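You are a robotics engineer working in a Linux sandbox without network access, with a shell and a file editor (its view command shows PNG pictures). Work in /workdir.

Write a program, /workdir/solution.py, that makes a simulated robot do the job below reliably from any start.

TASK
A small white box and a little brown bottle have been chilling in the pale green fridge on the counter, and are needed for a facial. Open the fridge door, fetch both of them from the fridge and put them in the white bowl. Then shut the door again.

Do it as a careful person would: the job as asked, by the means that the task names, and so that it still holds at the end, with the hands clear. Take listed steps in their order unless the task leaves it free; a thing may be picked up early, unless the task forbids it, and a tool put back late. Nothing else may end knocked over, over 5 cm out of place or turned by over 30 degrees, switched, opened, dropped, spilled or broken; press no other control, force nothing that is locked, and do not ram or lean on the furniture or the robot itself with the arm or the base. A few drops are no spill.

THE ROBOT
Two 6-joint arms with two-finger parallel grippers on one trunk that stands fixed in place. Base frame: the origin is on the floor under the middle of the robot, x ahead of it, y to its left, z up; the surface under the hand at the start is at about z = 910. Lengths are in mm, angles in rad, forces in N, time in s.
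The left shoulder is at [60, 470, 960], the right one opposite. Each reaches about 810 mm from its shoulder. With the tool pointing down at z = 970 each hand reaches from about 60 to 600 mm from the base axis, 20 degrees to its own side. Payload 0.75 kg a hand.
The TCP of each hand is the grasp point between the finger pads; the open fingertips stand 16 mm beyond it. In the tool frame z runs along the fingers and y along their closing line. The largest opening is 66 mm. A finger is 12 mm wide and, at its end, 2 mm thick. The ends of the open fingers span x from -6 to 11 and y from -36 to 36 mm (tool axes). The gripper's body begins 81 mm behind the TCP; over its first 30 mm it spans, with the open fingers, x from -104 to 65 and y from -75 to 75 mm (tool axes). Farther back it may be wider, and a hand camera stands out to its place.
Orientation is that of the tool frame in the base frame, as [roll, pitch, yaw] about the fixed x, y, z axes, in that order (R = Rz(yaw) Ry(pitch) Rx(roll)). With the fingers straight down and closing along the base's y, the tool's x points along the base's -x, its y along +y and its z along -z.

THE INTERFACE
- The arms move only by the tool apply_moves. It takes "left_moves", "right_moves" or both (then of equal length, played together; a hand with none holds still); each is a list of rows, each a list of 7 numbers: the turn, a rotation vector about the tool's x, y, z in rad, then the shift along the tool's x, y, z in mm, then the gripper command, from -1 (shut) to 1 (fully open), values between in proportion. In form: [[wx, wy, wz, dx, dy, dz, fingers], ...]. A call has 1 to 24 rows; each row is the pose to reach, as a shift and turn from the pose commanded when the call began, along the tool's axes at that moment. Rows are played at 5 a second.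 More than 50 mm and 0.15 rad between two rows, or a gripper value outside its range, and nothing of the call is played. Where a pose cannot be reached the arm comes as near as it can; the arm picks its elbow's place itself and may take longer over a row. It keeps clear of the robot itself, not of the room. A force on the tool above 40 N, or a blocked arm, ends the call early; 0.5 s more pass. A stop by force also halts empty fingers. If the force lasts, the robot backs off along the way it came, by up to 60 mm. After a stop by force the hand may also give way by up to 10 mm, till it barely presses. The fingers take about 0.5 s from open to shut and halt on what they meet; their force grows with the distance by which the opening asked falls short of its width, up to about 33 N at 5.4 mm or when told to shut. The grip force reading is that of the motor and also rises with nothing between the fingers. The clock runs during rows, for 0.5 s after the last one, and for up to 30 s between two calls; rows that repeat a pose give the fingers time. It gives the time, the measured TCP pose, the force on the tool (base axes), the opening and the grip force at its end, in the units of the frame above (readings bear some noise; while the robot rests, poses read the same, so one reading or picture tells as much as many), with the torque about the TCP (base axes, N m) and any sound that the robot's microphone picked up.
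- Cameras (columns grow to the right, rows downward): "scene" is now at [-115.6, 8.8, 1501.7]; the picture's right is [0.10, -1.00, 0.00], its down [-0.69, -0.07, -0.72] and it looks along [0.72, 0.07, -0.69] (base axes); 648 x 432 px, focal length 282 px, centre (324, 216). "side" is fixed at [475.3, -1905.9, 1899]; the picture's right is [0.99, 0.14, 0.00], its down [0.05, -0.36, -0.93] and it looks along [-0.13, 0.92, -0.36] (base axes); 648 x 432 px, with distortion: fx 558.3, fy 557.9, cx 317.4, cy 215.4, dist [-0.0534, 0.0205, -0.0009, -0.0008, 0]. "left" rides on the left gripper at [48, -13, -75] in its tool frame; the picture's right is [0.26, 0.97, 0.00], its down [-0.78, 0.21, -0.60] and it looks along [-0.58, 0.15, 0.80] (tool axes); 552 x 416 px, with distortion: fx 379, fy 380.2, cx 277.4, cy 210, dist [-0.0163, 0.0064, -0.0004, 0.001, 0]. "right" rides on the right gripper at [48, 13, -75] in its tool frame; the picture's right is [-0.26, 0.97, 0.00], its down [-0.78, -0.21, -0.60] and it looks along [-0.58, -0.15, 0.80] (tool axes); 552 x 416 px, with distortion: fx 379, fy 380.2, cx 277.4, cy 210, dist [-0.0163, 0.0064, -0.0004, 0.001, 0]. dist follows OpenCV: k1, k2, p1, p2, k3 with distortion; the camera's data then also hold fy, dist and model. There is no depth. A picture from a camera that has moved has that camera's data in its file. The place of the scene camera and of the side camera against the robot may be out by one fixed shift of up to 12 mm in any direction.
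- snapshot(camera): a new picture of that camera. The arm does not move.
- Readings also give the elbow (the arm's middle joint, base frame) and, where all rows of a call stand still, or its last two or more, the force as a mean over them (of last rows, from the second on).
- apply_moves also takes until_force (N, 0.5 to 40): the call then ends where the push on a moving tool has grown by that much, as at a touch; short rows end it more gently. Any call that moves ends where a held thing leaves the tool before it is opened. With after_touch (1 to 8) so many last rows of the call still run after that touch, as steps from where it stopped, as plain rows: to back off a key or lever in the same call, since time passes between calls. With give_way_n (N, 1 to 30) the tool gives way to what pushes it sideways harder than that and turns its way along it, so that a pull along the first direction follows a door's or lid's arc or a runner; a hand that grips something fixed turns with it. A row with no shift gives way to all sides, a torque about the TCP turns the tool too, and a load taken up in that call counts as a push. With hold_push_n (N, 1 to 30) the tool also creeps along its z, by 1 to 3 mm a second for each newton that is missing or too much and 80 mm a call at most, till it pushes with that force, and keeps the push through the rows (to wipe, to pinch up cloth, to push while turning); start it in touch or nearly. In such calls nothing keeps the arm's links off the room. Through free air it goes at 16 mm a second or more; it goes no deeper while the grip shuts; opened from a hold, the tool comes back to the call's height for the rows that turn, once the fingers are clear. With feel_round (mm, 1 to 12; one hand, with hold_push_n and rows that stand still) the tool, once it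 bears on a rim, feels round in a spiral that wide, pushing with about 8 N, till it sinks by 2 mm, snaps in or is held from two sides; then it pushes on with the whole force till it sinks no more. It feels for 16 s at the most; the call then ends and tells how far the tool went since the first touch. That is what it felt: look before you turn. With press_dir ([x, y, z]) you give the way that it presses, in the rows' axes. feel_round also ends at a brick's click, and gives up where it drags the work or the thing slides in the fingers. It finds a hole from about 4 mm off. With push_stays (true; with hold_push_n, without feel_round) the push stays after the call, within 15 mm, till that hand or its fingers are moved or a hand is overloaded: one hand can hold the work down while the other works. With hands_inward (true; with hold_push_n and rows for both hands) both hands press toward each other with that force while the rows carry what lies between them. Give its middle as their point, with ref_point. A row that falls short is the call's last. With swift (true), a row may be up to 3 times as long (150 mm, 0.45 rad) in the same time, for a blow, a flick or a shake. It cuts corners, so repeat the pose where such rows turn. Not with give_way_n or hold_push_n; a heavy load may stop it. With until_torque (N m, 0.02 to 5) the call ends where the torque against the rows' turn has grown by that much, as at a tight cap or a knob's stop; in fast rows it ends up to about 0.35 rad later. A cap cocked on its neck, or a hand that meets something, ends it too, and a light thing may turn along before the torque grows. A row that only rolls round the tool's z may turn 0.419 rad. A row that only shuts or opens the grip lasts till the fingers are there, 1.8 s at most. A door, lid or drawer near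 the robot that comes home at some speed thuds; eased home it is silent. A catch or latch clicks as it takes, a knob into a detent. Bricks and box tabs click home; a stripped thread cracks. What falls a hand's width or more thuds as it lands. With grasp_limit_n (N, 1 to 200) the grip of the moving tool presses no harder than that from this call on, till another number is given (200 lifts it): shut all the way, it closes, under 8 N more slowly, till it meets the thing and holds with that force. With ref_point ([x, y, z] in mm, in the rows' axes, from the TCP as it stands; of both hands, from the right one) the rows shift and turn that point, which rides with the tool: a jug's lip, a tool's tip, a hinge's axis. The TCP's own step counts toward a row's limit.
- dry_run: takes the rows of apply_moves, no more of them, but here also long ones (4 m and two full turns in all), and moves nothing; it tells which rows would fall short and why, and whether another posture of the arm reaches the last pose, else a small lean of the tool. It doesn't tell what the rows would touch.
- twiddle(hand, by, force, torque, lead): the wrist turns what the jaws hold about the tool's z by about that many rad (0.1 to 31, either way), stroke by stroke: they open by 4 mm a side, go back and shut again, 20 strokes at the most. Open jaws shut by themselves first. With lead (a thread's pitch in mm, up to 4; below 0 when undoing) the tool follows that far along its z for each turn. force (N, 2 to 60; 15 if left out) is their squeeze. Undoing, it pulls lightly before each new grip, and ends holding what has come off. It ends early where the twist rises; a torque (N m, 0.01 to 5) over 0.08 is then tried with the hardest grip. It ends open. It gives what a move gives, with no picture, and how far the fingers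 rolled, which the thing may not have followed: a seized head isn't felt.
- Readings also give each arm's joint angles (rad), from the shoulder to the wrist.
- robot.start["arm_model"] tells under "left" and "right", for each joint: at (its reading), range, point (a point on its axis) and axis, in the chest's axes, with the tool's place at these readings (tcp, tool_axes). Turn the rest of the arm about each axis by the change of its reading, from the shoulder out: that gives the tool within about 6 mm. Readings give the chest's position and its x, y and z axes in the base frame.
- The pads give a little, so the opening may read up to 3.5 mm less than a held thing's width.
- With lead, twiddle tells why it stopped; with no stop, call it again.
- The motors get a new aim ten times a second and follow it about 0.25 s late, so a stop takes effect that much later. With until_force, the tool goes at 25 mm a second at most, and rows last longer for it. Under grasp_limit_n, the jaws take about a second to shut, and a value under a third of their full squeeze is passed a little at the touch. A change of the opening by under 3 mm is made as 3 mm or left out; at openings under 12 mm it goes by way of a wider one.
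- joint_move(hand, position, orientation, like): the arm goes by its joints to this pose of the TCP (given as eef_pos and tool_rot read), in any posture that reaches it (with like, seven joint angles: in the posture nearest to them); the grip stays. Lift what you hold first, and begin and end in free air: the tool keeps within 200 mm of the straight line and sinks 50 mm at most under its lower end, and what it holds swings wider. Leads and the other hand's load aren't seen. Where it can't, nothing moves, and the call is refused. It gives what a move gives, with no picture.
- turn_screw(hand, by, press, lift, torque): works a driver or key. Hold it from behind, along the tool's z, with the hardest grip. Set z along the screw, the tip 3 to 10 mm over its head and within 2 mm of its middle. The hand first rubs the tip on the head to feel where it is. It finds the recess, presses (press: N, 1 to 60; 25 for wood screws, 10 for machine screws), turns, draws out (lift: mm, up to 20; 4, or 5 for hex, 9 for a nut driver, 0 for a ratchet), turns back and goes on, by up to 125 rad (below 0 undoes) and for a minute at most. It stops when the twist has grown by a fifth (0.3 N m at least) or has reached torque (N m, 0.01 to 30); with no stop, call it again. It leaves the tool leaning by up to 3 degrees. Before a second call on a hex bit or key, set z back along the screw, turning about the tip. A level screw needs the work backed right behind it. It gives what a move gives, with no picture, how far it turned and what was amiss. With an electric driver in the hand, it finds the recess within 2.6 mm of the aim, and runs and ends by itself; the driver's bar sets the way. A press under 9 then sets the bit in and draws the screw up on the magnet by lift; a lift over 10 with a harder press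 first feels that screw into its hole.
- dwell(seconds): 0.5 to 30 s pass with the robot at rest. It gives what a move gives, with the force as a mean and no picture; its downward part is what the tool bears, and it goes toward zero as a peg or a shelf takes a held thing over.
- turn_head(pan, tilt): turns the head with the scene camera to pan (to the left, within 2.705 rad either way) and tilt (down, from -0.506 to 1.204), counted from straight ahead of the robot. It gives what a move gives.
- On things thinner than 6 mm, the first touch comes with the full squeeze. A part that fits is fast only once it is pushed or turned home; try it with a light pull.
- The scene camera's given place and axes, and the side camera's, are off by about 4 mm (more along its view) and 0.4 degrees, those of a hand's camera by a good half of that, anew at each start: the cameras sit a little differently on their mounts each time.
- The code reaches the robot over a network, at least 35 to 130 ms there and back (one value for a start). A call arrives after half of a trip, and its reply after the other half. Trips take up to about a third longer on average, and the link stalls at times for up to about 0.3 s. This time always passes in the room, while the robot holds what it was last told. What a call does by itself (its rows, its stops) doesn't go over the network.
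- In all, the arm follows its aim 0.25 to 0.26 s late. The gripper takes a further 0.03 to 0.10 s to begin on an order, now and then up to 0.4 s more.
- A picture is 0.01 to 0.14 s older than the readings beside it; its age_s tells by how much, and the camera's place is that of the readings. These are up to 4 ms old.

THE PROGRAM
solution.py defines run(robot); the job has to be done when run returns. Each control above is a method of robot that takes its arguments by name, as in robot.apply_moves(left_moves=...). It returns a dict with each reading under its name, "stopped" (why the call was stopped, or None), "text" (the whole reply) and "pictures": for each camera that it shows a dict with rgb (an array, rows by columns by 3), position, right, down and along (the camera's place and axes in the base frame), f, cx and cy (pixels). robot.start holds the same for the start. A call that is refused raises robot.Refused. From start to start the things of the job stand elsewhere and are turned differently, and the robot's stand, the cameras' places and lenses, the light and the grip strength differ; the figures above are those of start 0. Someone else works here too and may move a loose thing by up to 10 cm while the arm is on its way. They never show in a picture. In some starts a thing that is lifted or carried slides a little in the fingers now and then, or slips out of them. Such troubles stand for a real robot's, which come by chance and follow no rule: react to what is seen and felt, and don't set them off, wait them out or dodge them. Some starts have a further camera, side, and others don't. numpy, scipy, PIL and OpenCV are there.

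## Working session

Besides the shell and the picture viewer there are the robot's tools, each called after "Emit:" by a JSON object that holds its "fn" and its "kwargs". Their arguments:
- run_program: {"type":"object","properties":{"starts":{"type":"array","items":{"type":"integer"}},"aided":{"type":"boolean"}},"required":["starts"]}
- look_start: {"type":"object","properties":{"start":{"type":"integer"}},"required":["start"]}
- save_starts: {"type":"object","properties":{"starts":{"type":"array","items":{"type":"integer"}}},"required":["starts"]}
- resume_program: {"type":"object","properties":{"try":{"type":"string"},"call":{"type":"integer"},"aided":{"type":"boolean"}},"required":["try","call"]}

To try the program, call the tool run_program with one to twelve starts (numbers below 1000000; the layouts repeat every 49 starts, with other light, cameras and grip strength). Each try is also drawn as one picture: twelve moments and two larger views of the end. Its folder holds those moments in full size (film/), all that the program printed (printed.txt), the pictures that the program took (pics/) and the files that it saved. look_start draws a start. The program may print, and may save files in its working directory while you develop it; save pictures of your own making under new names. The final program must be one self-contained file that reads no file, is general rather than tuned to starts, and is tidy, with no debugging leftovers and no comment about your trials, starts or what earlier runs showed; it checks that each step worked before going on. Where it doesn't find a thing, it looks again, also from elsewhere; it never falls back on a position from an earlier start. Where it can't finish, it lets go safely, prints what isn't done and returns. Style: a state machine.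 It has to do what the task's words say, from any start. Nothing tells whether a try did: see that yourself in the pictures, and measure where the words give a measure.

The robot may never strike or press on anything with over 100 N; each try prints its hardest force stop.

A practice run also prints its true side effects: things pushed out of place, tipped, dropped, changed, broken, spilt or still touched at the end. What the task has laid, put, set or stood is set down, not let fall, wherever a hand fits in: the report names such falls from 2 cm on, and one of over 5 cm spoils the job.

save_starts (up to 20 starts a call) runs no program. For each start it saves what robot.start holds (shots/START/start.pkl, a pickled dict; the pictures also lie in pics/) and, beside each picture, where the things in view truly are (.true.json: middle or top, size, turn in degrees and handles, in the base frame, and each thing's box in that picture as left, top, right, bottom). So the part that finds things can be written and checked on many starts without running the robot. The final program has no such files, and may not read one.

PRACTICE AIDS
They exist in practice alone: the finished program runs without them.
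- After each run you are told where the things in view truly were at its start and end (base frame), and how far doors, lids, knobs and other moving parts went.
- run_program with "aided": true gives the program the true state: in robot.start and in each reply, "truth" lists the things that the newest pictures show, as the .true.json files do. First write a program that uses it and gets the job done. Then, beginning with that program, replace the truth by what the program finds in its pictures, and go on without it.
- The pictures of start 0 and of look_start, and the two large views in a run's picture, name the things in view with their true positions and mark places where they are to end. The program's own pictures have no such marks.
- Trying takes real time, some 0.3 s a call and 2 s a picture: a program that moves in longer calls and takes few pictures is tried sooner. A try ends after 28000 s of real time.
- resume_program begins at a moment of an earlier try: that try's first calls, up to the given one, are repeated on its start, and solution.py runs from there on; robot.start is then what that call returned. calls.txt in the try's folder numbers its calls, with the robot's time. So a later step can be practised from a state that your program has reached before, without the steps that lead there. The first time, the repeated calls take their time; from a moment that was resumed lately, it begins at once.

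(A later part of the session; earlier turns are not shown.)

```bash
cd /workdir && cat src/b_vision.py src/z_dev.py
```

```text
class Pose:
    def __init__(self, pos, rot=LEVEL):
        self.pos, self.rot = np.array(pos, float), rot

    def at(self, points):
        return self.pos + np.asarray(points, float) @ self.rot.T

    def local(self, points):
        return (np.asarray(points, float) - self.pos) @ self.rot

    def moved(self, by):
        return Pose(self.pos + by, self.rot)

    @property
    def yaw(self):
        return bearing(self.rot[:, 0])

    @property
    def lean(self):
        return np.degrees(np.arccos(np.clip(self.rot[2, 2], -1, 1)))


# ---------------------------------------------------------------- what the things look like
# A model is a list of convex parts, each with the colour map in which it stands out. The fridge
# and the bowl have their origin at their foot, the door at its hinge, the rest in their middle.

HINGE = vec(-170, -132, 0)
BAR = vec(-28, 242, 155)
DOOR_SWEEP = 268.5
FRIDGE_FLOOR, COUNTER_EDGE = 48.0, -370.0
SHUT_FRIDGE = [('mint', rounded((-170, -135, 15), (140, 135, 310), 10))]
CABINET = [('mint', rounded((-144, -135, 15), (136, 135, 310), 10)),
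           ('shade', cuboid((-143, -110, 62), (-142, 110, 294)))]
DOOR = [('mint', rounded((0, -3, 15), (26, 267, 310), 10))]
HANDLE = [('steel', lathe([(2, -55), (4, -53), (4.9, -50), (4.9, 50), (4, 53), (2, 55)], 16)),
          ('mint', DOOR[0][1] - BAR)]

BOWL_RADIUS, BOWL_HEIGHT, BOWL_FLOOR = 70.0, 56.0, 7.0
BOWL = [('pale', lathe([(70, 56), (70, 54), (63, 30), (52, 12), (42, 1)], 36))]
RIM = [('pale', BOWL[0][1] - UP * BOWL_HEIGHT)]

ARCH = [(-16, 12.5 * np.cos(a), 18 + 12.5 * np.sin(a)) for a in np.linspace(0, np.pi, 13)]
LABEL = np.array(ARCH + [(-16, -12.5, -16), (-16, 12.5, -16)])
CARTON = cuboid((-16, -17.5, -52.5), (16, 17.5, 52.5))
LID = cuboid((-16, -17.5, 52), (16, 17.5, 52.5))
FLASK = lathe([(14.5, -46.5), (14.5, 2.5), (8.4, 27.5), (4, 46.5)])
BOTTLE = [('amber', lathe([(14.5, -1.5), (14.5, 2.5), (13.3, 7.5), (10.8, 11.2), (8, 13)])),
          ('gold', lathe([(8.4, 13), (8.4, 27.5)])),
          ('black', lathe([(5.2, 28), (5.2, 43.5), (3, 46.5)]))]


def door_pose(fridge, angle):
    return Pose(fridge.at(HINGE), fridge.rot @ spin(angle))


# ---------------------------------------------------------------- vision

class View:
    """A picture with its camera, and colour maps that hardly depend on brightness and colour cast."""

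    def __init__(self, picture):
        self.pos = np.array(picture['position'], float)
        u, _, vt = np.linalg.svd(np.array([picture['right'], picture['down'], picture['along']], float))
        self.axes = u @ vt
        self.focal = vec(picture['f'], picture.get('fy') or picture['f'])
        self.centre = vec(picture['cx'], picture['cy'])
        self.dist = np.zeros(5) if picture.get('dist') is None else np.array(picture['dist'], float)
        rgb = np.asarray(picture['rgb'], np.float32)
        self.hidden = np.zeros(rgb.shape[:2], np.uint8)
        self.colour = np.log(cv2.GaussianBlur(rgb, (0, 0), 0.6) + 12)
        r, g, b = np.moveaxis(self.colour, -1, 0)
        light = (r + g + b) / 3
        bright = light >= np.percentile(light, 60)
        light, cool, red = (m - np.median(m[bright]) for m in (light, b - r, r - g))
        green = -red - 0.25 * cool
        self.maps = {'mint': np.clip(green, -0.06, 0.1) * 10 + np.clip(cool, -0.3, 0.15) * 2,
                     'shade': np.clip(-light, -0.1, 0.8) * 2.5,
                     'steel': -np.clip(green, -0.1, 0.1) * 7 - np.clip(cool, -0.5, 0.15) * 1.5 + np.clip(-light - 0.15, 0, 0.6),
                     'pale': np.clip(cool, -0.4, 0.3) * 4,
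                     'paper': np.clip(light, -1.5, 0.1) * 1.2 + np.clip(cool, -0.4, 0.3) * 3,
                     'blue': np.clip(cool, 0, 0.6) * 2.2,
                     'amber': np.clip(red, 0, 0.6) * 1.6 + np.clip(-light, 0, 1.2) * 0.4,
                     'gold': np.clip(-cool - 1.6 * red, 0, 0.6) * 2,
                     'black': np.clip(-light - np.clip(-cool, 0, 2), 0, 1.6) * 1.2,
                     'white': light * 2.5 + np.clip(red, -0.1, 0.06) * 8}

    def project(self, points):
        q = (np.asarray(points, float) - self.pos) @ self.axes.T
        n = q[..., :2] / np.maximum(q[..., 2:], 5)
        r2 = np.minimum((n ** 2).sum(-1, keepdims=True), 2)
        return n * (1 + r2 * (self.dist[0] + r2 * self.dist[1])) * self.focal + self.centre - 0.5

    def ray(self, pixel):
        n = (np.asarray(pixel, float) + 0.5 - self.centre) / self.focal
        n = n / (1 + (n @ n) * (self.dist[0] + (n @ n) * self.dist[1]))
        return unit(np.append(n, 1) @ self.axes)

    def silhouette(self, points, margin=0):
        mask = np.zeros_like(self.hidden)
        hull = cv2.convexHull(np.clip(self.project(points), -5000, 5000).astype(np.int32))
        cv2.fillConvexPoly(mask, hull, 1)
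        return cv2.polylines(mask, [hull], True, 1, 2 * margin + 1)

    def hide(self, points, margin=3):
        self.hidden |= self.silhouette(points, margin)

    def hide_fingers(self, pos, rot, width):
        edges_of_finger = ((8, 0, 17), (8, 3, 17), (25, 0, -30), (20, 22, -34), (27, 0, -52), (24, 28, -52))
        for side in (-1, 1):
            self.hide(Pose(pos, rot).at([(a * x, side * (width / 2 + 1 + y), z) for x, y, z in edges_of_finger for a in (-1, 1)]))

    def hide_black(self, points):
        """Hide what is large and black within the outline of these points."""
        dark = (self.maps['black'] > 0.6) * self.silhouette(points)
        self.hidden |= cv2.dilate(cv2.morphologyEx(dark, cv2.MORPH_OPEN, np.ones((5, 5), np.uint8)), np.ones((9, 9), np.uint8))

    def hide_unchanged(self, earlier):
        change = cv2.GaussianBlur(self.colour - earlier.colour, (0, 0), 1.0)
        change = np.abs(change - np.median(change, axis=(0, 1))).max(2) > 0.14
        self.hidden |= 1 - cv2.dilate(change.astype(np.uint8), np.ones((9, 9), np.uint8))

    def copy(self):
        twin = copy.copy(self)
        twin.hidden = self.hidden.copy()
        return twin

    def shows(self, points):
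        columns, rows = np.rint(self.project(points)).astype(int).T
        height, width = self.hidden.shape
        return np.pad(self.hidden, 1, constant_values=1)[np.clip(rows, -1, height) + 1, np.clip(columns, -1, width) + 1] == 0


def sample(image, pixels, outside=0):
    uv = np.asarray(pixels, np.float32)
    return cv2.remap(image, uv[..., 0], uv[..., 1], cv2.INTER_LINEAR, borderMode=cv2.BORDER_CONSTANT, borderValue=outside)


def outline(view, part, pose, spacing=3.0):
    """Points of a convex part along its outline in the picture, with the outline's outward normals."""
    uv = view.project(pose.at(part)).astype(np.float32)
    i = cv2.convexHull(uv, returnPoints=False)[:, 0]
    j = np.roll(i, -1)
    edge = uv[j] - uv[i]
    length = np.linalg.norm(edge, axis=1) + 1e-9
    ends = np.r_[0, np.cumsum(length)]
    n = int(np.clip(ends[-1] / spacing, 12, 1000 / spacing))
    along = (np.arange(n) + 0.5) * ends[-1] / n
    k = np.searchsorted(ends, along) - 1
    f = ((along - ends[k]) / length[k])[:, None]
    return part[i[k]] * (1 - f) + part[j[k]] * f, np.c_[edge[k, 1], -edge[k, 0]] / length[k, None]


def search(view, model, spots, turns=(LEVEL,), gap=2.5, spacing=8.0):
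    """The pose among these whose outlines have the most contrast, and that contrast."""
    best, score = None, -np.inf
    maps = {name: np.where(view.hidden > 0, np.nan, cv2.GaussianBlur(view.maps[name], (0, 0), gap / 2)).astype(np.float32)
            for name, _ in model}
    tiles = (spots - spots.min(0)) // 130 @ (1, 100, 10000)
    for some in (spots[tiles == tile] for tile in np.unique(tiles)):
        for rot in turns:
            total = 0
            for name, part in model:
                points, normals = outline(view, part, Pose(some.mean(0), rot), spacing)
                uv = view.project(some[:, None] + points @ rot.T)
                step = sample(maps[name], uv - gap * normals, np.nan) - sample(maps[name], uv + gap * normals, np.nan)
                seen = np.isfinite(step)
                total = total + np.where(seen, np.clip(step, -0.4, 0.7), 0).sum(1) / (0.6 * seen.sum(1) + 0.4 * len(points)) / len(model)
            if total.max() > score:
                best, score = Pose(some[total.argmax()], rot), total.max()
    return best, score


def edges(view, model, pose, reach):
    """For points on the model's outlines: normal, nearest edge in the picture, its strength, and whether it is in view."""
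    found = []
    offsets = np.arange(-reach - 1.5, reach + 1.6, 0.5)
    for name, part in model:
        points, normals = outline(view, part, pose)
        uv = view.project(pose.at(points))
        lines = uv[:, None] + offsets[:, None] * normals[:, None]
        covered = sample(view.hidden, lines, 1)
        slope = -5 * gaussian_filter1d(sample(view.maps[name], lines), 1.6, axis=1, order=1, mode='nearest')
        slope[cv2.dilate(covered, np.ones((1, 7), np.uint8)) > 0] = 0
        k = np.clip((slope * np.exp(-0.5 * (offsets / reach) ** 2)).argmax(1), 1, len(offsets) - 2)
        a, b, c = (slope[np.arange(len(k)), k + d] for d in (-1, 0, 1))
        peak = offsets[k] + 0.5 * np.clip(0.5 * (a - c) / np.minimum(a - 2 * b + c, -1e-6), -1, 1)
        seen = covered[:, len(offsets) // 2] == 0
        found.append((points, normals, uv + peak[:, None] * normals, np.clip(b / 0.35, 0, 1) * seen, seen))
    return [np.concatenate(column) for column in zip(*found)]


def fit(view, model, guess, slack, twist, reaches=(9, 6, 4, 3, 2.5)):
    """Pull the model's outlines onto the picture's edges. Gives the pose and the share of the outline that agrees.

    slack (mm) and twist (degrees) tell how far the pose may plausibly be from the guess, along and about x, y and z.
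    """
    spread = np.r_[slack, np.radians(twist)]
    change = np.zeros(6)

    def changed(x):
        return Pose(guess.pos + x[:3], Rotation.from_rotvec(x[3:]).as_matrix() @ guess.rot)

    def misses(x):
        return ((view.project(changed(x).at(points)) - targets) * normals).sum(1)

    for reach in reaches:
        points, normals, targets, strength, seen = edges(view, model, changed(change), reach)
        for _ in range(3):
            miss = misses(change)
            slopes = np.stack([(misses(change + step) - miss) / step.sum() for step in np.diag([0.1] * 3 + [1e-3] * 3)], 1)
            weight = strength / (1 + (miss / max(0.8, reach / 3)) ** 2) / max(1.5, reach / 3) ** 2
            change = change - np.linalg.solve(slopes.T @ (weight[:, None] * slopes) + np.diag(spread ** -2),
                                              slopes.T @ (weight * miss) + change / spread ** 2)
    agrees = (strength > 0.4) & (abs(misses(change)) < 1.5)
    return changed(change), agrees.sum() / max(seen.sum(), 0.5 * len(seen))


def find_on_counter(view, model, guess, reach, twist):
    """Find a large thing that stands on the counter, within reach and twist of where it is expected."""
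    for step, turn_step in ((7, 5), (3, 2)):
        spots = guess.pos + grid(span(reach, step), span(reach, step), [0])
        guess, score = search(view, model, spots, [spin(a) @ guess.rot for a in span(twist, turn_step)], spacing=6)
        reach, twist = min(reach, 12), min(twist, 4)
    pose, share = fit(view, model, guess, (12, 12, 0.7), (0.2, 0.2, 3 if twist else 0.1), (5, 4, 3, 2.5))
    return Pose(flat(pose.pos) + UP * COUNTER, spin(pose.yaw)), share, score


def find_handle(view, guess, depth, reach):
    ahead = unit(flat(guess.pos - view.pos))
    spots = guess.pos + grid(span(depth, 8), span(reach, 2), span(35, 5)) @ np.array([ahead, np.cross(UP, ahead), UP])
    rough, _ = search(view, HANDLE, spots, [turn(ahead, a) @ guess.rot for a in span(9, 3)], gap=4)
    return fit(view, HANDLE, rough, (10, 10, 10), (3, 3, 3))


def best_fit(view, model, spots, turns, gap, slack, twist):
    """Search and fit with each of the turns in order, till one agrees well."""
    best, share = None, -1
    for rot in turns:
        rough, _ = search(view, model, spots, [rot], gap, 2 * gap)
        pose, agreement = fit(view, model, rough, (slack,) * 3, twist, (1.6 * gap, 1.2 * gap, gap, 4, 3, 2.5))
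        if agreement > share:
            best, share = pose, agreement
        if share > 0.85:
            break
    return best, share


def find_near(view, model, guess, reach, headings=(0,), twist=0.1):
    """Find a small thing in a hand camera's picture, within reach of where it is expected. The hand may be askew."""
    sight = guess.pos - view.pos
    ahead = unit(sight)
    step = np.linalg.norm(sight) / 75
    offsets = grid(span(reach * 2 / 3, 10), span(reach, step), span(reach, step))
    across = unit(np.cross(view.axes[1], ahead))
    spots = guess.pos + offsets @ np.array([ahead, across, np.cross(ahead, across)])
    tilts = [LEVEL] + [turn(spin(a)[:, 0], 7) for a in range(0, 360, 60)]
    return best_fit(view, model, spots, [tilt @ spin(a) @ guess.rot for tilt in tilts for a in headings], 5, 10, (5, 5, twist))

# ---------------------------------------------------------------- DEV ONLY
import pickle, sys
np.set_printoptions(precision=1, suppress=True, linewidth=220)
TR = {}
NAMES = {'skincare fridge door': 'door', 'skincare fridge': 'fridge', 'eye gel box': 'box', 'lavender oil bottle': 'bottle', 'manicure soak bowl': 'bowl'}
def log(*a):
    with open('log.txt', 'a') as f: print(*a, file=f)
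def caller():
    f = sys._getframe(2); out = []
    while f is not None and f.f_code.co_name not in ('run', '_run'):
        if f.f_code.co_name not in ('follow', 'try_follow', 'move', 'call', '<lambda>', '<listcomp>', '<genexpr>'): out.append(f.f_code.co_name)
        f = f.f_back
    return '.'.join(out[::-1][-3:])
class Spy:
    def __init__(s, robot):
        s.robot = robot; s.start = robot.start; s.Refused = robot.Refused; s.n = 0; s.last = robot.start; s.job = None
    def __getattr__(s, name):
        def call(**k):
            r = getattr(s.robot, name)(**k); s.n += 1; tag = caller()
            for x in r.get('truth', []) or []:
                if x['name'] in NAMES: TR[NAMES[x['name']]] = x
            if name == 'snapshot':
                d = dict(r); d['arms'] = {h: (np.array(s.last[h + '_eef_pos']), Rotation.from_euler('xyz', s.last[h + '_tool_rot']).as_matrix(), s.last[h + '_grip_width'], s.last[h + '_joint angles']) for h in ('left', 'right')}
                d['TR'] = dict(TR); d['n'] = s.n
                with open('log.pkl', 'ab') as f: pickle.dump((tag, k['camera'], d), f)
                log(s.n, tag, 'SNAP', k['camera'], *['%s %s %s %s|' % (n, [int(c) for c in x['centre']], x.get('yaw', x.get('now')), x.get('tilt', '') or '') for n, x in TR.items()])
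            else:
                s.last = r
                hs = [k['hand']] if 'hand' in k else [h for h in ('left', 'right') if h + '_moves' in k]
                extra = [l[:160] for l in r['text'].split('\n') if not l.startswith(('left', 'right', 'chest', 'head', 'time_s', 'truth', 'stops so', 'stopped in'))]
                for h in hs:
                    a = getattr(s.job, h); p = np.array(r[h + '_eef_pos'])
                    log(s.n, tag, h[0], 't%.0f' % r['time_s'], 'at', p, 'err', p - a.goal, 'lead', a.lead, 'F', np.array(r[h + '_contact_force']), 'w', r[h + '_grip_width'], 'gf', r[h + '_finger_force'], 'q', np.round(r[h + '_joint angles'], 2).tolist(), ('STOP ' + r['stopped'][:110]) if r['stopped'] else '', *extra)
            return r
        return call
_Job = Job
class Job(_Job):
    def __init__(s, robot):
        robot.job = s
        _Job.__init__(s, robot)
_run = run
def run(robot):
    _run(Spy(robot))
```

```bash
cd /workdir && sed -n 1,400p src/d_job.py
```

```text
# ---------------------------------------------------------------- room for the hand

FRIDGE_BLOCKS = [((-140, 110, 0), (140, 135, 310)), ((-140, -135, 0), (140, -110, 310)),
                 ((-140, -135, 0), (140, 135, FRIDGE_FLOOR)), ((-140, -135, 285), (140, 135, 310)),
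                 ((-130, -110, 186), (140, 110, 194)), ((110, -135, 0), (140, 135, 310))]
HAND_BODY = np.concatenate([grid((-20, 20), span(75, 15), (-81, -96, -111)), cuboid((40, -30, -88), (65, 30, -68)),
                            cuboid((-104, -22, -90), (-50, 22, -81)), cuboid((-111, -22, -116), (-75, 22, -96)),
                            lathe([(35, -130), (35, -165), (35, -200)], 8)])


def finger_points(opening):
    return np.array([(x * a, y * (opening / 2 + b), z) for x in (-1, 1) for y in (-1, 1)
                     for a, b, z in ((6, 2, 16), (14, 9, 0), (21, 16, -16), (28, 22, -32), (25, 28, -60))])


def gap_to_block(points, low, high):
    beyond = np.maximum(np.subtract(low, points), np.subtract(points, high))
    return (np.linalg.norm(np.maximum(beyond, 0), axis=1) + np.minimum(beyond.max(1), 0)).min()


def gap_to_column(points, radius, low, high):
    beyond = np.c_[np.linalg.norm(points[:, :2], axis=1) - radius, np.maximum(low - points[:, 2], points[:, 2] - high)]
    return (np.linalg.norm(np.maximum(beyond, 0), axis=1) + np.minimum(beyond.max(1), 0)).min()


# ---------------------------------------------------------------- the two things to fetch

class Item:
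    """A thing to fetch. It is taken near its top, by fingers that lean toward its foot; lying, it may be taken by either end."""

    def __init__(self):
        self.pose = self.way_out = None
        self.inside, self.in_bowl = True, False
        self.false_leads = []

    @property
    def lying(self):
        return self.pose.lean > 45

    @property
    def astray(self):
        """Whether it has been moved and is neither in the bowl nor seen in the fridge."""
        return bool(self.way_out) and not self.in_bowl and not (self.pose and self.inside)

    @property
    def opening(self):
        return WIDE if self.pose is None or self.lying else self.snug_opening

    def grip_pose(self, pose, around, lean):
        if self.lying:
            rot = tool(bearing(-pose.rot[:, 2]) + around, 90 - lean)
            return pose.at(UP * self.grip_height * (1 if abs(around) < 90 else -1)) - rot[:, 2] * 5, rot
        rot = pose.rot @ tool(around, lean, 180)
        return pose.at(UP * self.grip_height) + rot[:, 2] * self.depth, rot

    def misfit(self, around):
        """What speaks against coming from this side."""
        if not self.lying:
            return self.misfit_standing(around)
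        aslant = abs((around + 90) % 180 - 90)
        return 0.15 * aslant + 100 * (aslant > 30) + self.misfit_head_down * (abs(around) > 90)

    def is_held(self, width):
        return self.widths[0] < width < self.widths[1]

    def untried(self, spots, lying):
        """Those of the spots where it hasn't been sought in vain."""
        for lead in self.false_leads:
            if (lead.lean > 45) == lying:
                spots = spots[np.linalg.norm(spots - lead.pos, axis=1) > 40]
        return spots


class Bottle(Item):
    name, hull, colour, in_hand = 'bottle', FLASK, 'amber', BOTTLE
    radius, half_width, half_height = 15, 14.5, 46.5
    grip_height, depth, snug_opening, squeeze, widths = 20.5, 3, 46, 15, (5, 32)
    misfit_head_down = 20

    def model(self, inside, lying):
        return BOTTLE

    def headings(self, step):
        return [0]

    def headings_in_hand(self, width, around):
        return [0]

    def misfit_standing(self, around):
        return 0


class Box(Item):
    name, hull, colour, in_hand = 'box', CARTON, 'blue', [('white', LID), ('paper', CARTON), ('blue', LABEL)]
    radius, half_width, half_height = 22, 16.5, 52.5
    grip_height, depth, snug_opening, squeeze, widths = 33.5, 6, WIDE, 8, (26, 51)
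    misfit_head_down = 0

    def model(self, inside, lying):
        faces = [('white' if inside else 'pale', CARTON)]
        return faces + [('blue', LABEL)] if inside and not lying else faces

    def headings(self, step):
        return span(48, step)

    def headings_in_hand(self, width, around):
        return [0, 7] if width < 39 else span(16, 8) - around

    def misfit_standing(self, around):
        return 0.05 * abs((around + 45) % 90 - 45)


# ---------------------------------------------------------------- the job

AJAR, HANDOVER, DOOR_OPEN = 8.0, 28.0, 95.0
HEAD_POSES = ((0.12, 0.7), (-0.05, 0.62), (0.35, 0.8), (0.12, 0.5))
WAITING = vec(280, 300, 1200), tool(-5, 30, 180)
LYING = [spin(a) @ turn((0, 1, 0), 90) for a in range(0, 360, 15)]


class Job:
    """The states are the methods from `survey` on; each returns the name of the next one."""

    def __init__(self, robot):
        self.robot = robot
        self.left, self.right = Arm(robot, 'left'), Arm(robot, 'right')
        self.items = [Bottle(), Box()]
        self.item = self.plan = None
        self.fridge = self.bowl = self.before = None
        self.bowl_shift, self.item_shift, self.askew = vec(0, 0, 0), vec(0, 0, 0), LEVEL
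        self.angle = 0.0
        self.on_handle, self.lifted = None, False
        self.fetching = self.pulling = self.door_is_shut = True
        self.tries = Counter()

    # -- looking with the head

    def overview(self):
        view = View(self.robot.snapshot(camera='scene')['pictures']['scene'])
        for link in self.left.links() + self.right.links():
            view.hide_black(link)
        return view

    def overviews(self):
        """The usual picture, then others with the head turned elsewhere."""
        yield self.overview()
        for pan, tilt in HEAD_POSES[1:]:
            self.robot.turn_head(pan=pan, tilt=tilt)
            view = self.overview()
            self.robot.turn_head(pan=HEAD_POSES[0][0], tilt=HEAD_POSES[0][1])
            yield view

    def see_bowl(self, view, reach=130):
        guess = self.bowl or Pose(vec(420, 230, COUNTER))
        bowl, share, score = find_on_counter(view, BOWL, guess, reach, 0)
        log('   see_bowl', bowl.pos, 'q%.2f s%.2f' % (share, score))
        if share > 0.6 and score > 0.3:
            self.bowl = bowl
        return self.bowl is bowl

    def fit_cabinet(self, view, *angles):
        """The fridge's pose and the share of its outline that agrees, leaving out the door at these angles."""
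        view = view.copy()
        for angle in angles:
            view.hide(door_pose(self.fridge, angle).at(DOOR[0][1]))
        fridge, share, score = find_on_counter(view, CABINET if min(angles) > 50 else CABINET[:1], self.fridge, 50, 20)
        log('   see_cabinet', fridge.pos, round(fridge.yaw, 1), 'q%.2f s%.2f' % (share, score))
        return fridge, share if score > 0.17 else 0

    def see_cabinet(self, view):
        fridge, share = self.fit_cabinet(view, self.angle)
        if share > (0.33 if self.angle > 50 else 0.55):
            self.fridge = fridge
        return self.fridge is fridge

    def see_door(self):
        """Measure the door's angle; the hands have to be away from it. The hinge is taken to have stayed, unless it plainly hasn't."""
        for view in self.overviews():
            guess = door_pose(self.fridge, self.angle)
            rough, _ = search(view, DOOR, guess.pos[None], [spin(a) @ guess.rot for a in span(45, 1)], spacing=4)
            door, share = fit(view, DOOR, rough, (1.5, 1.5, 0.7), (0.2, 0.2, 3), (5, 4, 3, 2.5))
            moved, moved_share, _ = find_on_counter(view, DOOR, guess, 35, 30)
            log('   see_door', door.pos, round(door.yaw, 1), 'q%.2f' % share, 'free', moved.pos, round(moved.yaw, 1), 'q%.2f' % moved_share)
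            if moved_share > max(share + 0.12, 0.35):
                door, share, self.angle = moved, moved_share, moved.yaw - self.fridge.yaw
                self.see_cabinet(view)
                self.fridge = Pose(door.pos - self.fridge.rot @ HINGE, self.fridge.rot)
            if share > 0.35:
                self.angle = door.yaw - self.fridge.yaw
                self.see_bowl(view)
                return
        raise Trouble("I can't see the door")

    def see_in_fridge(self, view, item):
        spots = item.untried(self.fridge.at(grid(np.arange(-132, 80, 4), span(96, 3), [FRIDGE_FLOOR + item.half_height])), False)
        model = item.model(True, False)
        pose, score = search(view, model, spots, [self.fridge.rot], gap=1.5, spacing=2.5)
        log('   see_in_fridge', item.name, pose.pos, 's%.2f' % score)
        item.pose, item.inside = fit(view, model, pose, (5, 5, 0.5), (0.1, 0.1, 0.1), (2, 1.5))[0] if score > 0.22 else None, True

    def see_anywhere(self, view, item, gap, shift=0):
        """Ways in which the item may be standing or lying, on the counter or the fridge's floor: merit, pose, and whether inside."""
        view.hide(self.bowl.at(BOWL[0][1]) + shift, int(gap))
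        for other in self.items:
            if other is not item and other.pose:
                view.hide(other.pose.at(other.hull) + shift, int(gap))
        counter = grid(np.arange(220, 700, 4), np.arange(-320, self.bowl.pos[1] + 160, 4), [COUNTER])
        local = self.fridge.local(counter)
        counter = counter[(np.abs(local[:, :2]) > (150, 145)).any(1) & (local[:, 0] > COUNTER_EDGE - 20) & (local[:, 0] < 0)]
        floor = self.fridge.at(grid(np.arange(-136, 80, 4), span(96, 4), [FRIDGE_FLOOR]))
        leads = []
        for inside, surface in ((False, counter), (True, floor)):
            for lying, height, turns in ((True, item.half_width, LYING), (False, item.half_height, [spin(a) for a in item.headings(15)])):
                spots, model = item.untried(surface + UP * height, lying) + shift, item.model(inside, lying)
                spots = spots[view.shows(spots)]
                if len(spots):
                    pose, score = search(view, model, spots, turns, gap, 2 * gap)
                    share = fit(view, model, pose, (6, 6, 4), (4, 4, 6), (1.5 * gap, gap, max(1.5, gap / 2)))[1]
                    log('   see_anywhere', item.name, inside, lying, len(spots), pose.pos, pose.rot[:, 2], 's%.2f q%.2f' % (score, share))
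                    leads.append((min(share, 2 * score) + 0.05 * lying, pose.moved(-shift), inside))
        return sorted((lead for lead in leads if lead[0] > 0.55), key=lambda lead: -lead[0])

    # -- the door

    def bowl_in_way(self):
        """How far the bowl reaches into the door's sweep."""
        from_hinge = self.fridge.local(self.bowl.pos) - HINGE
        return DOOR_SWEEP + BOWL_RADIUS + 2 - np.hypot(*from_hinge[:2]) if from_hinge[0] < 20 else 0

    @property
    def outward(self):
        """The way to pull the shut door: a little toward the handle's side, so that the fridge doesn't turn."""
        return spin(-12) @ -self.fridge.rot[:, 0]

    def handle(self, angle):
        door = door_pose(self.fridge, angle)
        return Pose(door.at(BAR), door.rot)

    def door_grip(self, arm, angle):
        """The hand's pose on the handle at this angle of the door.

        To pull, the left hand comes from the side and has a finger behind the bar, which would slip out of a straight pinch.
        To push, it comes from the front and higher up, clear of the filled bowl.
        """
        if arm is self.right:
            heading, pitch = next((pair for pair in ((20, 20), (25, 15), (30, 12), (35, 8))
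                                   if arm.stretch(self.handle(0).pos, tool(*pair)) < 577), (40, 5))
            rot, up, depth = tool(heading + (85 - heading) * angle / DOOR_OPEN, pitch + (38 - pitch) * min(1, angle / 40)), -5, -1
        elif self.pulling:
            rot, up, depth = tool(self.fridge.yaw - 63 + angle, 15), 0, 4
        else:
            rot, up, depth = tool(self.fridge.yaw - 8 + 0.7 * angle, 15), 10, -1
        return self.handle(angle).pos + arm.shift + UP * up + rot[:, 2] * depth, rot

    def sight_handle(self, arm):
        """Learn where the handle is in this arm's readings: how far off from a distance, then how far aside and up from close by."""
        handle = self.handle(self.angle)
        rot = self.door_grip(arm, self.angle)[1]
        ahead, level_view = unit(flat(rot[:, 2])), tool(bearing(rot[:, 2]), 36)
        for back in (230, 200, 170, 140):
            spot = handle.pos + flat(arm.shift) - ahead * back + UP * 10
            log('   far look', back, 'leeway %.0f' % arm.leeway(spot, level_view))
            if arm.leeway(spot, level_view) < 0 and back > 140:
                continue
            arm.move(spot, level_view, step=45, opening=WIDE, rest=1)
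            seen, share = find_handle(arm.look(), handle.moved(flat(arm.shift)), 32, 60)
            log('   handle far', seen.pos - handle.pos, 'q%.2f' % share)
            if share > 0.45:
                arm.shift = flat(seen.pos - handle.pos)
                break
        else:
            raise Trouble("I can't see the handle")
        for back, reach in ((100, 36), (60, 12)):
            pos, rot = self.door_grip(arm, self.angle)
            arm.move(pos - rot[:, 2] * back, rot, rest=1)
            arm.settle()
            view, guess = arm.look(), handle.moved(arm.shift)
            seen, share = find_handle(view, guess, 0, reach)
            if share > 0.4:
                aside = np.cross(UP, unit(flat(seen.pos - view.pos)))
                arm.shift = flat(arm.shift) + aside * (aside @ (seen.pos - guess.pos)) + UP * np.clip(0.8 * (seen.pos - handle.pos)[2], -15, 15)
            log('   handle near', seen.pos - handle.pos, 'q%.2f' % share, 'shift', arm.shift)

    def take_handle(self, arm):
        """Grip the handle, and fit the hand's arc to where the fingers have come to rest."""
        fresh = self.on_handle is not arm
        if not fresh and arm.opening == 0:
            return self.check_handle(arm)
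        if fresh:
            self.leave_handle()
            arm.park()
            self.sight_handle(arm)
            pos, rot = self.door_grip(arm, self.angle)
            arm.move(pos - rot[:, 2] * 25, step=20, opening=30, rest=1)
            arm.settle()
            self.on_handle = arm
            arm.move(pos, step=12)
        arm.grip(0, grasp_limit_n=200)
        self.check_handle(arm)
        axes = self.handle(self.angle).rot
        miss = flat(arm.pos - self.door_grip(arm, self.angle)[0]) @ axes
        if not fresh:
            self.angle -= np.degrees(miss[0] / BAR[1])
        arm.shift, arm.lead = arm.shift + axes @ (miss * (fresh, 1, 0)), UP * arm.lead[2]
        log('   anchor', miss, 'shift', arm.shift, 'angle %.1f' % self.angle)

    def check_handle(self, arm):
        if not 5 < arm.width < 16:
            raise Trouble('the handle is not between the fingers')

    def leave_handle(self):
        arm, self.on_handle = self.on_handle, None
        if arm:
            arm.relax()
            arm.grip(32)
            clear = arm.goal - arm.goal_rot[:, 2] * 90 + UP * 20
            out = flat(clear - arm.shoulder)
            drawn_in = clear - unit(out) * max(0, np.linalg.norm(out) - 470) + UP * 50
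            arm.try_follow([(pos, arm.goal_rot) for pos in (arm.goal - arm.goal_rot[:, 2] * 35, clear, drawn_in)], step=20)
            arm.park()

    def soft_way(self, arm):
        """The part of a pull on the shut door that lies across the arm, where the arm is a soft spring."""
        across = unit(np.cross(UP, arm.pos - arm.shoulder))
        return across * (across @ self.outward)

    def draw_steadily(self, arm):
        """Raise the pull on the handle till the door comes.

        The arm is stiff along its length and soft across it, so each of the two parts of the pull is raised in its own way.
        """
        start, out = arm.pos.copy(), -self.fridge.rot[:, 0]
        pos, rot = self.door_grip(arm, self.angle)
        inward = unit(flat(arm.shoulder - pos))
        across = np.cross(inward, UP)
        draw, swivel = 2.0, 0.0
        for k in range(20):
            arm.try_follow([arm.swivelled(pos + inward * draw, rot, swivel)])
            log('   advance %.1f R %.1f T %.1f draw %.1f swivel %.1f' % ((arm.pos - start) @ out, -arm.force @ inward, -arm.force @ across, draw, swivel))
            if (arm.pos - start) @ out > 10 + abs(swivel):
                break
            pull, wish = -arm.force @ inward, min(20 + 1.4 * k, np.sqrt(max(0, 35 ** 2 - (arm.force @ across) ** 2)))
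            draw += -1.5 if arm.stopped else np.clip((wish - pull) / 6, -1.5, 2.5)
            if pull > wish - 9:
                swivel += 0.45 * self.soft_way(arm) @ across
        for angle, part in ((4, 0.5), (6, 0.2)):
            arm.try_follow([arm.swivelled(*self.door_grip(arm, angle), swivel * part)], step=8)

    def tug(self, arm):
        """Give the handle a short, brisk pull, which the fridge's own mass resists."""
        pos, rot = self.door_grip(arm, self.angle)
        arm.try_follow([(pos + self.outward * (32 + 4 * self.tries['catch']), rot)], step=48)

    def unlatch(self, arm):
        """Pull the door off its catch, and see that the fridge itself has stayed put."""
        start = arm.pos.copy()
        before, share_before = self.fit_cabinet(self.overview(), 0, AJAR)
        (self.tug if self.tries['catch'] else self.draw_steadily)(arm)
        self.tries['catch'] += 1
        arm.try_follow([self.door_grip(arm, AJAR)], step=8)
        self.check_handle(arm)
        view = self.overview()
        after, share_after = self.fit_cabinet(view, 0, AJAR)
        self.see_bowl(view)
        self.angle = AJAR
        slid = min(share_before, share_after) > 0.45 and np.linalg.norm(after.pos - before.pos) > 10
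        log('   slid %.1f' % np.linalg.norm(after.pos - before.pos), 'came %.1f' % ((start - arm.pos) @ self.fridge.rot[:, 0]))
        if slid or (start - arm.pos) @ self.fridge.rot[:, 0] < 15:
            self.swing(arm, 0)
            raise Trouble('the door sticks')

    def swing(self, arm, angle):
        while abs(angle - self.angle) > 0.1:
            end = self.angle + np.clip(angle - self.angle, -32, 32)
            arm.follow([self.door_grip(arm, a) for a in np.linspace(self.angle, end, 9)[1:]], step=25)
            self.angle = end
            self.check_handle(arm)

    def press_home(self, arm):
        """Ease the door on till its catch clicks, or till something holds the hand back."""
        soft = self.soft_way(arm)
        for k in range(13):
            if arm.heard_click or np.linalg.norm(flat(arm.pos - arm.goal)) > 32:
                break
            pos, rot = self.door_grip(arm, max(4.5 - 1.2 * k, -5))
            if not arm.try_follow([(pos - soft * 5 * max(0, k - 2), rot)]):
                break
        self.angle = 0.0

    # -- the items

    def wanted(self):
        return [item for item in self.items if self.fetching and not item.in_bowl and self.tries[item.name] < 7]

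    def filled(self):
        return any(item.in_bowl for item in self.items)

    def holding(self):
        return self.item is not None and self.left.opening == 0 and self.item.is_held(self.left.width)
```

```bash
cd /workdir && sed -n 400,800p src/d_job.py
```

```text
        return self.item is not None and self.left.opening == 0 and self.item.is_held(self.left.width)

    def room(self, pos, rot, item):
        """How far the left hand at this pose stays from everything but the item and what it rests on."""
        fingers = Pose(pos, rot).at(finger_points(item.opening))
        fingers[:, 2] += 14 * item.lying * (fingers[:, 2] < item.pose.pos[2] + 5)
        points = np.r_[fingers, Pose(pos, rot).at(HAND_BODY)]
        local = self.fridge.local(points)
        gaps = [gap_to_block(local, *block) for block in FRIDGE_BLOCKS]
        gaps += [gap_to_block(door_pose(self.fridge, self.angle).local(points), (0, 0, 0), (26, 267, 310)),
                 gap_to_column(self.bowl.local(points), BOWL_RADIUS, 0, BOWL_HEIGHT), points[:, 2].min() - COUNTER]
        gaps += [gap_to_column(other.pose.local(points), other.radius, -other.half_height, other.half_height)
                 for other in self.items if other is not item and other.pose]
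        return min(gaps)

    def plan_grip(self, item):
        """The best way to take the item: its merit, the margin it leaves, and the fingers' way round it and lean."""
        def rated(around, lean):
            pos, rot = item.grip_pose(item.pose, around, lean)
            reach = min(self.left.leeway(pos + self.item_shift - rot[:, 2] * back, rot) for back in (0, 40 * (not item.inside)))
            if reach < -10 or item.misfit(around) > 99:
                return -100, -100
            room = min(self.room(pos - rot[:, 2] * back, rot, item) + back / 10 for back in (0, 60))
            margin = min(reach, 16, room if item.inside else room - 8)
            over_counter = BOWL_FLOOR + item.half_height + item.grip_height + (HAND_BODY @ tool(0, lean, 180)[2]).min()
            return margin + 0.4 * (min(over_counter, 22) - 22) - item.misfit(around) - 0.03 * abs(lean - 20), margin

        leans = np.r_[np.arange(7.5, 35, 2.5), np.arange(35, 76, 5)]
        return max((*rated(around, lean), around, lean) for around in range(-180, 180, 5) for lean in leans)

    def over_bowl(self, lean):
        """The hand's axes over the bowl, and the level way in which its fingers point."""
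        heading = bearing(self.bowl.pos - self.left.shoulder) + 25
        return tool(heading, lean, 180), spin(heading)[:, 0]

    def spot_bowl(self, view):
        """Learn from the left hand's picture where the bowl is in that hand's readings, and how the hand is askew."""
        arm, rim = self.left, self.bowl.moved(UP * BOWL_HEIGHT)
        seen, share = find_near(view, RIM, rim.moved(self.bowl_shift), 45)
        if share > 0.6:
            self.bowl_shift, self.askew = arm.pos + (seen.pos - arm.pos) @ seen.rot - rim.pos, seen.rot
        log('   spot_bowl', self.bowl_shift, Rotation.from_matrix(seen.rot).as_rotvec() * 57.3, 'q%.2f' % share)
        return seen if share > 0.6 else None

    def look_at(self, target, pitch, distance):
        arm = self.left
        rot = tool(bearing(target - arm.shoulder) + 25, pitch, 180)
        arm.move(arm.vantage(target + self.bowl_shift, rot, distance), rot, step=45, opening=WIDE, rest=1)
        return arm.look()

    def sight_item(self, view, guess, inside, reach, headings=(0, -12, 12)):
        """The item's pose in a picture from the left hand, and the share of its outline that agrees."""
        item, lying = self.item, guess.lean > 45
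        return find_near(view, item.model(inside, lying), guess, reach, headings if lying else (0,), 10 if lying or item.hull is CARTON else 0.1)

    def sight_bowl(self):
        """Look into the bowl with the empty hand. Gives the picture and the rim's pose in it."""
        arm = self.left
        rot, ahead = self.over_bowl(25)
        for back, up in ((45, 160), (70, 200), (20, 240)):
            arm.move(self.bowl.pos + self.bowl_shift - ahead * back + UP * up, rot, step=40, opening=WIDE, rest=1)
            self.see_bowl(self.overview())
            view = arm.look()
            rim = self.spot_bowl(view)
            if rim:
                return view, rim
        raise Trouble("the hand's camera doesn't show the bowl")

    def bowl_holds(self, item):
        view, rim = self.sight_bowl()
        inner = view.silhouette(rim.at(RIM[0][1] * (0.94, 0.94, 1))) > view.hidden
        log('   marks', item.name, (inner & (view.maps[item.colour] > 0.6)).sum())
        return (inner & (view.maps[item.colour] > 0.6)).sum() > 120

    def carry(self, poses, step):
        """Like following the poses, but on after a slide in the fingers, or a stop by the friction that a stretched arm reads as force."""
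        arm = self.left
        for pose in poses:
            for _ in range(12 if arm.stretch(arm.pos, arm.rot) > 570 else 3):
                arrived = arm.try_follow([pose], step=step)
                if not self.item.is_held(arm.width):
                    raise Trouble(f'the {self.item.name} slipped out of the fingers')
                if arrived:
                    break
            else:
                raise Trouble(f'the left arm was stopped: {arm.stopped}')

    def see_held(self, view):
        """The held item's pose in the hand's axes, with its origin at its foot; it may have slid or swung in the fingers."""
        arm, item, (around, lean) = self.left, self.item, self.plan
        hand, upright = Pose(arm.pos, arm.rot), arm.rot @ tool(0, lean, 180).T
        model = [(name, part - UP * item.grip_height) for name, part in item.in_hand]
        turns = [turn(arm.rot[:, 1], a) @ upright @ spin(b)
                 for a in sorted(span(42, 7), key=abs) for b in item.headings_in_hand(arm.width, around)]
        seen, share = best_fit(view, model, hand.at(grid(span(27, 3), span(3, 3), span(27, 3))), turns, 9, 4, (4, 4, 4))
        log('   held', arm.rot.T @ (seen.pos - arm.pos), Rotation.from_matrix(upright.T @ seen.rot).as_euler('zyx', degrees=True), 'q%.2f' % share)
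        if share < 0.38:
            seen = Pose(arm.pos - arm.rot[:, 2] * item.depth, upright)
        view.hide(seen.at(item.hull - UP * item.grip_height), 12)
        return Pose(hand.local(seen.at(-UP * (item.grip_height + item.half_height))), arm.rot.T @ seen.rot)

    def withdraw(self):
        """Back the left hand out the way it came, and up."""
        arm = self.left
        if arm.pos[2] < WAITING[0][2] - 40:
            back = arm.goal - arm.goal_rot[:, 2] * 90
            if np.hypot(*arm.wrist(back, arm.goal_rot)[:2]) < 170:
                back = arm.goal
            arm.try_follow([(back + UP * 15, arm.goal_rot), (flat(back) + UP * max(back[2] + 15, COUNTER + 230), arm.goal_rot)])
        if np.linalg.norm(arm.pos - WAITING[0]) > 150:
            arm.try_follow([((arm.goal + WAITING[0] * 2) / 3, arm.goal_rot)], step=45)
        arm.travel(*WAITING)

    # -- states

    def survey(self):
        self.left.park()
        self.right.park()
        self.robot.turn_head(pan=HEAD_POSES[0][0], tilt=HEAD_POSES[0][1])
        for view in self.overviews():
            rough, _, _ = find_on_counter(view, SHUT_FRIDGE, Pose(vec(670, -50, COUNTER)), 260, 0)
            fridge, share, score = find_on_counter(view, SHUT_FRIDGE, rough, 28, 20)
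            log('   fridge', fridge.pos, round(fridge.yaw, 1), 'q%.2f s%.2f' % (share, score))
            if share > 0.35 and self.see_bowl(view, 300):
                self.fridge = fridge
                self.left.travel(*WAITING)
                self.sight_bowl()
                self.left.shift = self.item_shift = self.bowl_shift
                self.withdraw()
                return 'clear_way'
        raise Trouble("I can't see the fridge and the bowl")

    def clear_way(self):
        """Shift the bowl with the shut fingers, no farther than the door needs: from within while it is empty, else from outside."""
        arm = self.left
        for _ in range(3):
            log('   lack %.1f' % self.bowl_in_way())
            if self.bowl_in_way() <= (1 if self.door_is_shut else 8):
                break
            away = unit(flat(self.bowl.pos - self.fridge.at(HINGE)))
            rot = tool(bearing(away) - 90, 85)
            arm.park()
            for distance in (230, 290):
                arm.move(arm.vantage(self.bowl.pos + UP * BOWL_HEIGHT, rot, distance), rot, step=45, opening=WIDE, rest=1)
                if self.spot_bowl(arm.look()):
                    break
            else:
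                raise Trouble("the hand's camera doesn't show the bowl")
            start = self.bowl.pos + self.bowl_shift + UP * BOWL_HEIGHT + away * (-92 if self.filled() else 42)
            arm.move(start + UP * 100, opening=0, rest=1)
            arm.move(start, step=20, rest=1)
            arm.settle()
            for _ in range(3):
                arm.move(arm.goal + away * (self.bowl_in_way() + 2), step=6, rest=1)
                if not self.see_bowl(self.overview()) or self.bowl_in_way() <= 1:
                    break
            arm.follow([(arm.goal - away * 15, rot), (arm.goal - away * 15 + UP * 120, rot)], step=25)
            arm.park()
            if not any(self.see_bowl(view) for view in self.overviews()):
                raise Trouble("I can't see the bowl")
        return 'open_door' if self.wanted() else 'shut_door'

    def open_door(self):
        """The left hand draws the door off its catch; the right one swings it wide and stays by the handle."""
        self.pulling = True
        if self.angle < 6:
            self.angle = 0.0
            self.take_handle(self.left)
            self.unlatch(self.left)
        self.door_is_shut = False
        if self.bowl_in_way() > 8:
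            raise Trouble("the bowl is in the door's way")
        if self.angle < HANDOVER - 10:
            self.take_handle(self.left)
            self.swing(self.left, HANDOVER)
            self.leave_handle()
            self.see_door()
            if self.angle < HANDOVER - 10:
                raise Trouble('the door has not come along')
            return 'clear_way'
        if self.angle < DOOR_OPEN - 12:
            self.take_handle(self.right)
            self.swing(self.right, DOOR_OPEN)
            self.right.grip(26)
        return 'find_item'

    def find_item(self):
        self.left.grip(max(self.left.opening, self.item.opening) if self.item else WIDE)
        self.withdraw()
        view = next((view for view in self.overviews() if self.see_bowl(view) and self.see_cabinet(view)), None)
        if not view:
            raise Trouble("I can't see the bowl and the open fridge")
        self.before = self.before or view
        if self.bowl_in_way() > 8 and not self.filled() and self.tries['bowl'] < 2:
            self.tries['bowl'] += 1
            return 'clear_way'
        wanted = self.wanted()
        if not wanted:
            return 'give_up' if any(item.astray for item in self.items) else 'clear_way'
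        for item in wanted:
            self.see_in_fridge(view, item)
        item = self.item = wanted[0]
        self.tries[item.name] += 1
        return 'pick' if item.pose else 'search'

    def search(self):
        """Look for an item that isn't standing in the fridge: in the bowl, from the head, then from close by."""
        item = self.item
        if item.way_out and self.bowl_holds(item):
            item.in_bowl = True
            return 'find_item'
        self.withdraw()
        view = self.overview()
        view.hide_unchanged(self.before)
        leads = self.see_anywhere(view, item, 1.5)
        front = self.fridge.at((-260, 20, 0))
        for target, pitch in ((self.fridge.at((-130, 0, FRIDGE_FLOOR)), 15), (front, 35), ((front + self.bowl.pos) / 2, 35), (self.bowl.pos, 35)):
            leads = leads or self.see_anywhere(self.look_at(target, pitch, 340), item, 5, self.bowl_shift)
        if not leads:
            item.false_leads.clear()
            raise Trouble(f"I can't find the {item.name}")
        if len(leads) > 1:
            view = self.look_at(leads[0][1].pos, 25, 320)
            leads = [(merit + self.sight_item(view, pose.moved(self.bowl_shift), inside, 50)[1], pose, inside) for merit, pose, inside in leads]
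            log('   votes', [(round(m, 2), p.pos, round(p.lean), i) for m, p, i in leads])
        _, item.pose, item.inside = max(leads, key=lambda lead: lead[0])
        self.withdraw()
        return 'pick'

    def pick(self):
        arm, item = self.left, self.item
        merit, margin, around, lean = self.plan_grip(item)
        self.plan = around, lean
        guess = item.pose.moved(self.item_shift)
        pos, rot = item.grip_pose(guess, around, lean)
        log('   plan', item.name, 'merit %.1f' % merit, around, lean, 'room %.0f' % self.room(pos - self.item_shift, rot, item), 'stretch %.0f' % arm.stretch(pos, rot))
        item.false_leads.append(item.pose)
        if margin < -12:
            raise Trouble(f'the hand has no room to take the {item.name}')
        if np.abs(arm.joints(pos, rot) - arm.angles)[6] > 1.2:
            arm.travel(WAITING[0] + vec(60, -60, -40), rot)
        arm.follow([(pos - rot[:, 2] * 130 + UP * 30, rot), (pos - rot[:, 2] * 100, rot)], step=45, opening=WIDE, rest=1)
        for reach, back, opening in ((45, 55, WIDE), (15, 25, item.opening), (10, 0, item.opening)):
            arm.settle()
            guess, share = self.sight_item(arm.look(), guess, item.inside, reach)
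            log('   item', guess.pos - item.pose.pos, Rotation.from_matrix(guess.rot @ item.pose.rot.T).as_rotvec() * 57.3, 'q%.2f' % share)
            if share < (0.42 if item.inside or item.hull is FLASK else 0.65):
                raise Trouble(f"the {item.name} isn't where it seemed to be")
            pos, turned = item.grip_pose(guess, around, lean)
            rot = turned if item.lying else rot
            arm.move(pos - rot[:, 2] * back, rot, step=20, opening=opening, rest=1)
        item.false_leads.clear()
        if not item.lying:
            arm.settle()
            self.item_shift = guess.pos - item.pose.pos
        arm.grip(0, grasp_limit_n=item.squeeze)
        if not item.is_held(arm.width):
            raise Trouble(f'the fingers missed the {item.name}')
        steps = ((0, 0), (30, 3), (42, 25), (70, 100)) if item.inside else ((0, 0), (30, 3), (120, 15))
        item.way_out = [(pos + UP * up - flat(rot[:, 2]) * back, rot) for up, back in steps]
        self.lifted = False
        return 'lift'

    def lift(self):
        if not self.lifted:
            self.carry(self.item.way_out[1:2], 15)
            self.left.settle(20, 1)
            self.lifted = True
        self.carry(self.item.way_out[2:], 15)
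        return 'place'

    def place(self):
        """Stand the first item in the bowl's far half and the second in its near half."""
        arm, item = self.left, self.item
        first = not self.filled()
        clearance = UP * (80 if first else 115)
        if item.lying or not item.inside:
            self.withdraw()
        rot, ahead = self.over_bowl(self.plan[1])
        back = np.clip(self.fridge.local(self.bowl.pos)[0] - COUNTER_EDGE - 25, 40, 110)
        hover = self.bowl.pos + self.bowl_shift - ahead * back + UP * (item.half_height + item.grip_height) + clearance
        self.carry([(flat(arm.goal) + UP * hover[2], arm.goal_rot), (hover, rot)], 35)
        for _ in range(5):
            if not any(self.see_bowl(view) for view in self.overviews()):
                raise Trouble("I can't see the bowl")
            view = arm.look(False)
            held = self.see_held(view)
            view.hide_fingers(arm.pos, arm.rot, arm.width)
            if item.hull is FLASK:
                self.spot_bowl(view)
            rot, ahead = self.over_bowl(np.clip(np.degrees(np.arctan2(-held.rot[2, 2], held.rot[0, 2])), 13, 60))
            spot = self.bowl.pos + ahead * (38 - item.radius) * (1 if first else -1) + UP * BOWL_FLOOR
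            target = spot + self.bowl_shift - rot @ held.pos @ self.askew
            if np.linalg.norm(flat(target - arm.goal)) < 20:
                break
            self.carry([(target - ahead * 8 + clearance, rot)], 25)
        else:
            raise Trouble("the bowl doesn't stay put")
        self.carry([(target - ahead * 3 + UP * 22, rot)], 15)
        arm.settle()
        if np.linalg.norm(arm.pos - arm.goal) > 20:
            self.carry([(target + clearance, rot)], 25)
            raise Trouble("the hand doesn't get to the bowl")
        self.carry([(target - UP * 3, rot)], 6)
        arm.grip(arm.width + 16)
        arm.move(arm.goal - rot[:, 2] * 35 + UP * 25, step=15)
        item.pose, item.inside = Pose(spot + UP * item.half_height), False
        item.in_bowl = self.bowl_holds(item)
        if not item.in_bowl:
            raise Trouble(f"I don't see the {item.name} in the bowl")
        return 'find_item'

    def put_back(self):
        """Set the item down where it was taken."""
        way_in = self.item.way_out[::-1]
        self.withdraw()
        self.left.travel(WAITING[0] + vec(60, -60, -40), way_in[0][1])
        self.carry(way_in, 15)
        return 'find_item'

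    def shut_door(self):
        """The right hand shuts the door; where the shut door is far for it, the left one does the last part."""
        self.left.park()
        arm, self.pulling = self.right, False
        if arm.stretch(self.handle(0).pos, tool(20, 20)) > 562:
            if self.angle > HANDOVER + 8:
                self.take_handle(arm)
                self.swing(arm, HANDOVER)
                self.leave_handle()
                self.see_door()
            arm = self.left
        arm.heard_click = False
        self.take_handle(arm)
        self.swing(arm, min(self.angle, 6))
        self.press_home(arm)
        self.leave_handle()
        self.see_door()
        log('   shut? click', arm.heard_click, 'angle %.1f' % self.angle)
        self.door_is_shut = arm.heard_click and self.angle < 6
        if not self.door_is_shut:
            self.tries['shut_door'] += 1
            raise Trouble('the door has not clicked shut')
        return 'finish'

    def regain_door(self):
        self.leave_handle()
        self.left.park()
        self.right.park()
        self.see_door()
        return 'finish' if self.angle < 1.5 and not self.wanted() else 'clear_way'

    def give_up(self):
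        arm = self.left
        self.leave_handle()
        if self.holding():
            arm.try_follow([(flat(arm.pos) + UP * (COUNTER + 10), arm.rot)], step=10, until_force=25)
            arm.grip(self.item.opening)
            self.withdraw()
        arm.park()
        self.right.park()
        return 'finish'

    def finish(self):
        undone = [f'the {item.name} is not in the bowl' for item in self.items if not item.in_bowl]
        if not self.door_is_shut:
            undone.append('the door may not be shut')
        print('Not done: ' + '; '.join(undone) if undone else 'Both are in the bowl and the door is shut.')
        return None

    def after_trouble(self, state):
        """The state to go on with after this one has failed."""
        self.tries[state] += 1
        again = self.tries[state] < 4
        if state == 'give_up':
            return 'finish'
        if state == 'survey':
            return 'survey' if self.tries[state] < 2 else 'give_up'
        if state in ('lift', 'place', 'put_back') and self.holding():
            return state if again else 'give_up' if state == 'put_back' else 'put_back'
        if state in ('search', 'pick', 'lift', 'place', 'put_back'):
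            return 'find_item'
        if not again and self.wanted():
            self.fetching = False
            return 'regain_door'
        return 'regain_door' if again else 'give_up'


def run(robot):
    job = Job(robot)
    state = 'survey'
    while state:
        log('== ' + state)
        try:
            state = getattr(job, state)()
        except (Trouble, robot.Refused) as trouble:
            print(f'{state}: {trouble}')
            log('!! %s: %s' % (state, trouble))
            state = job.after_trouble(state)
```

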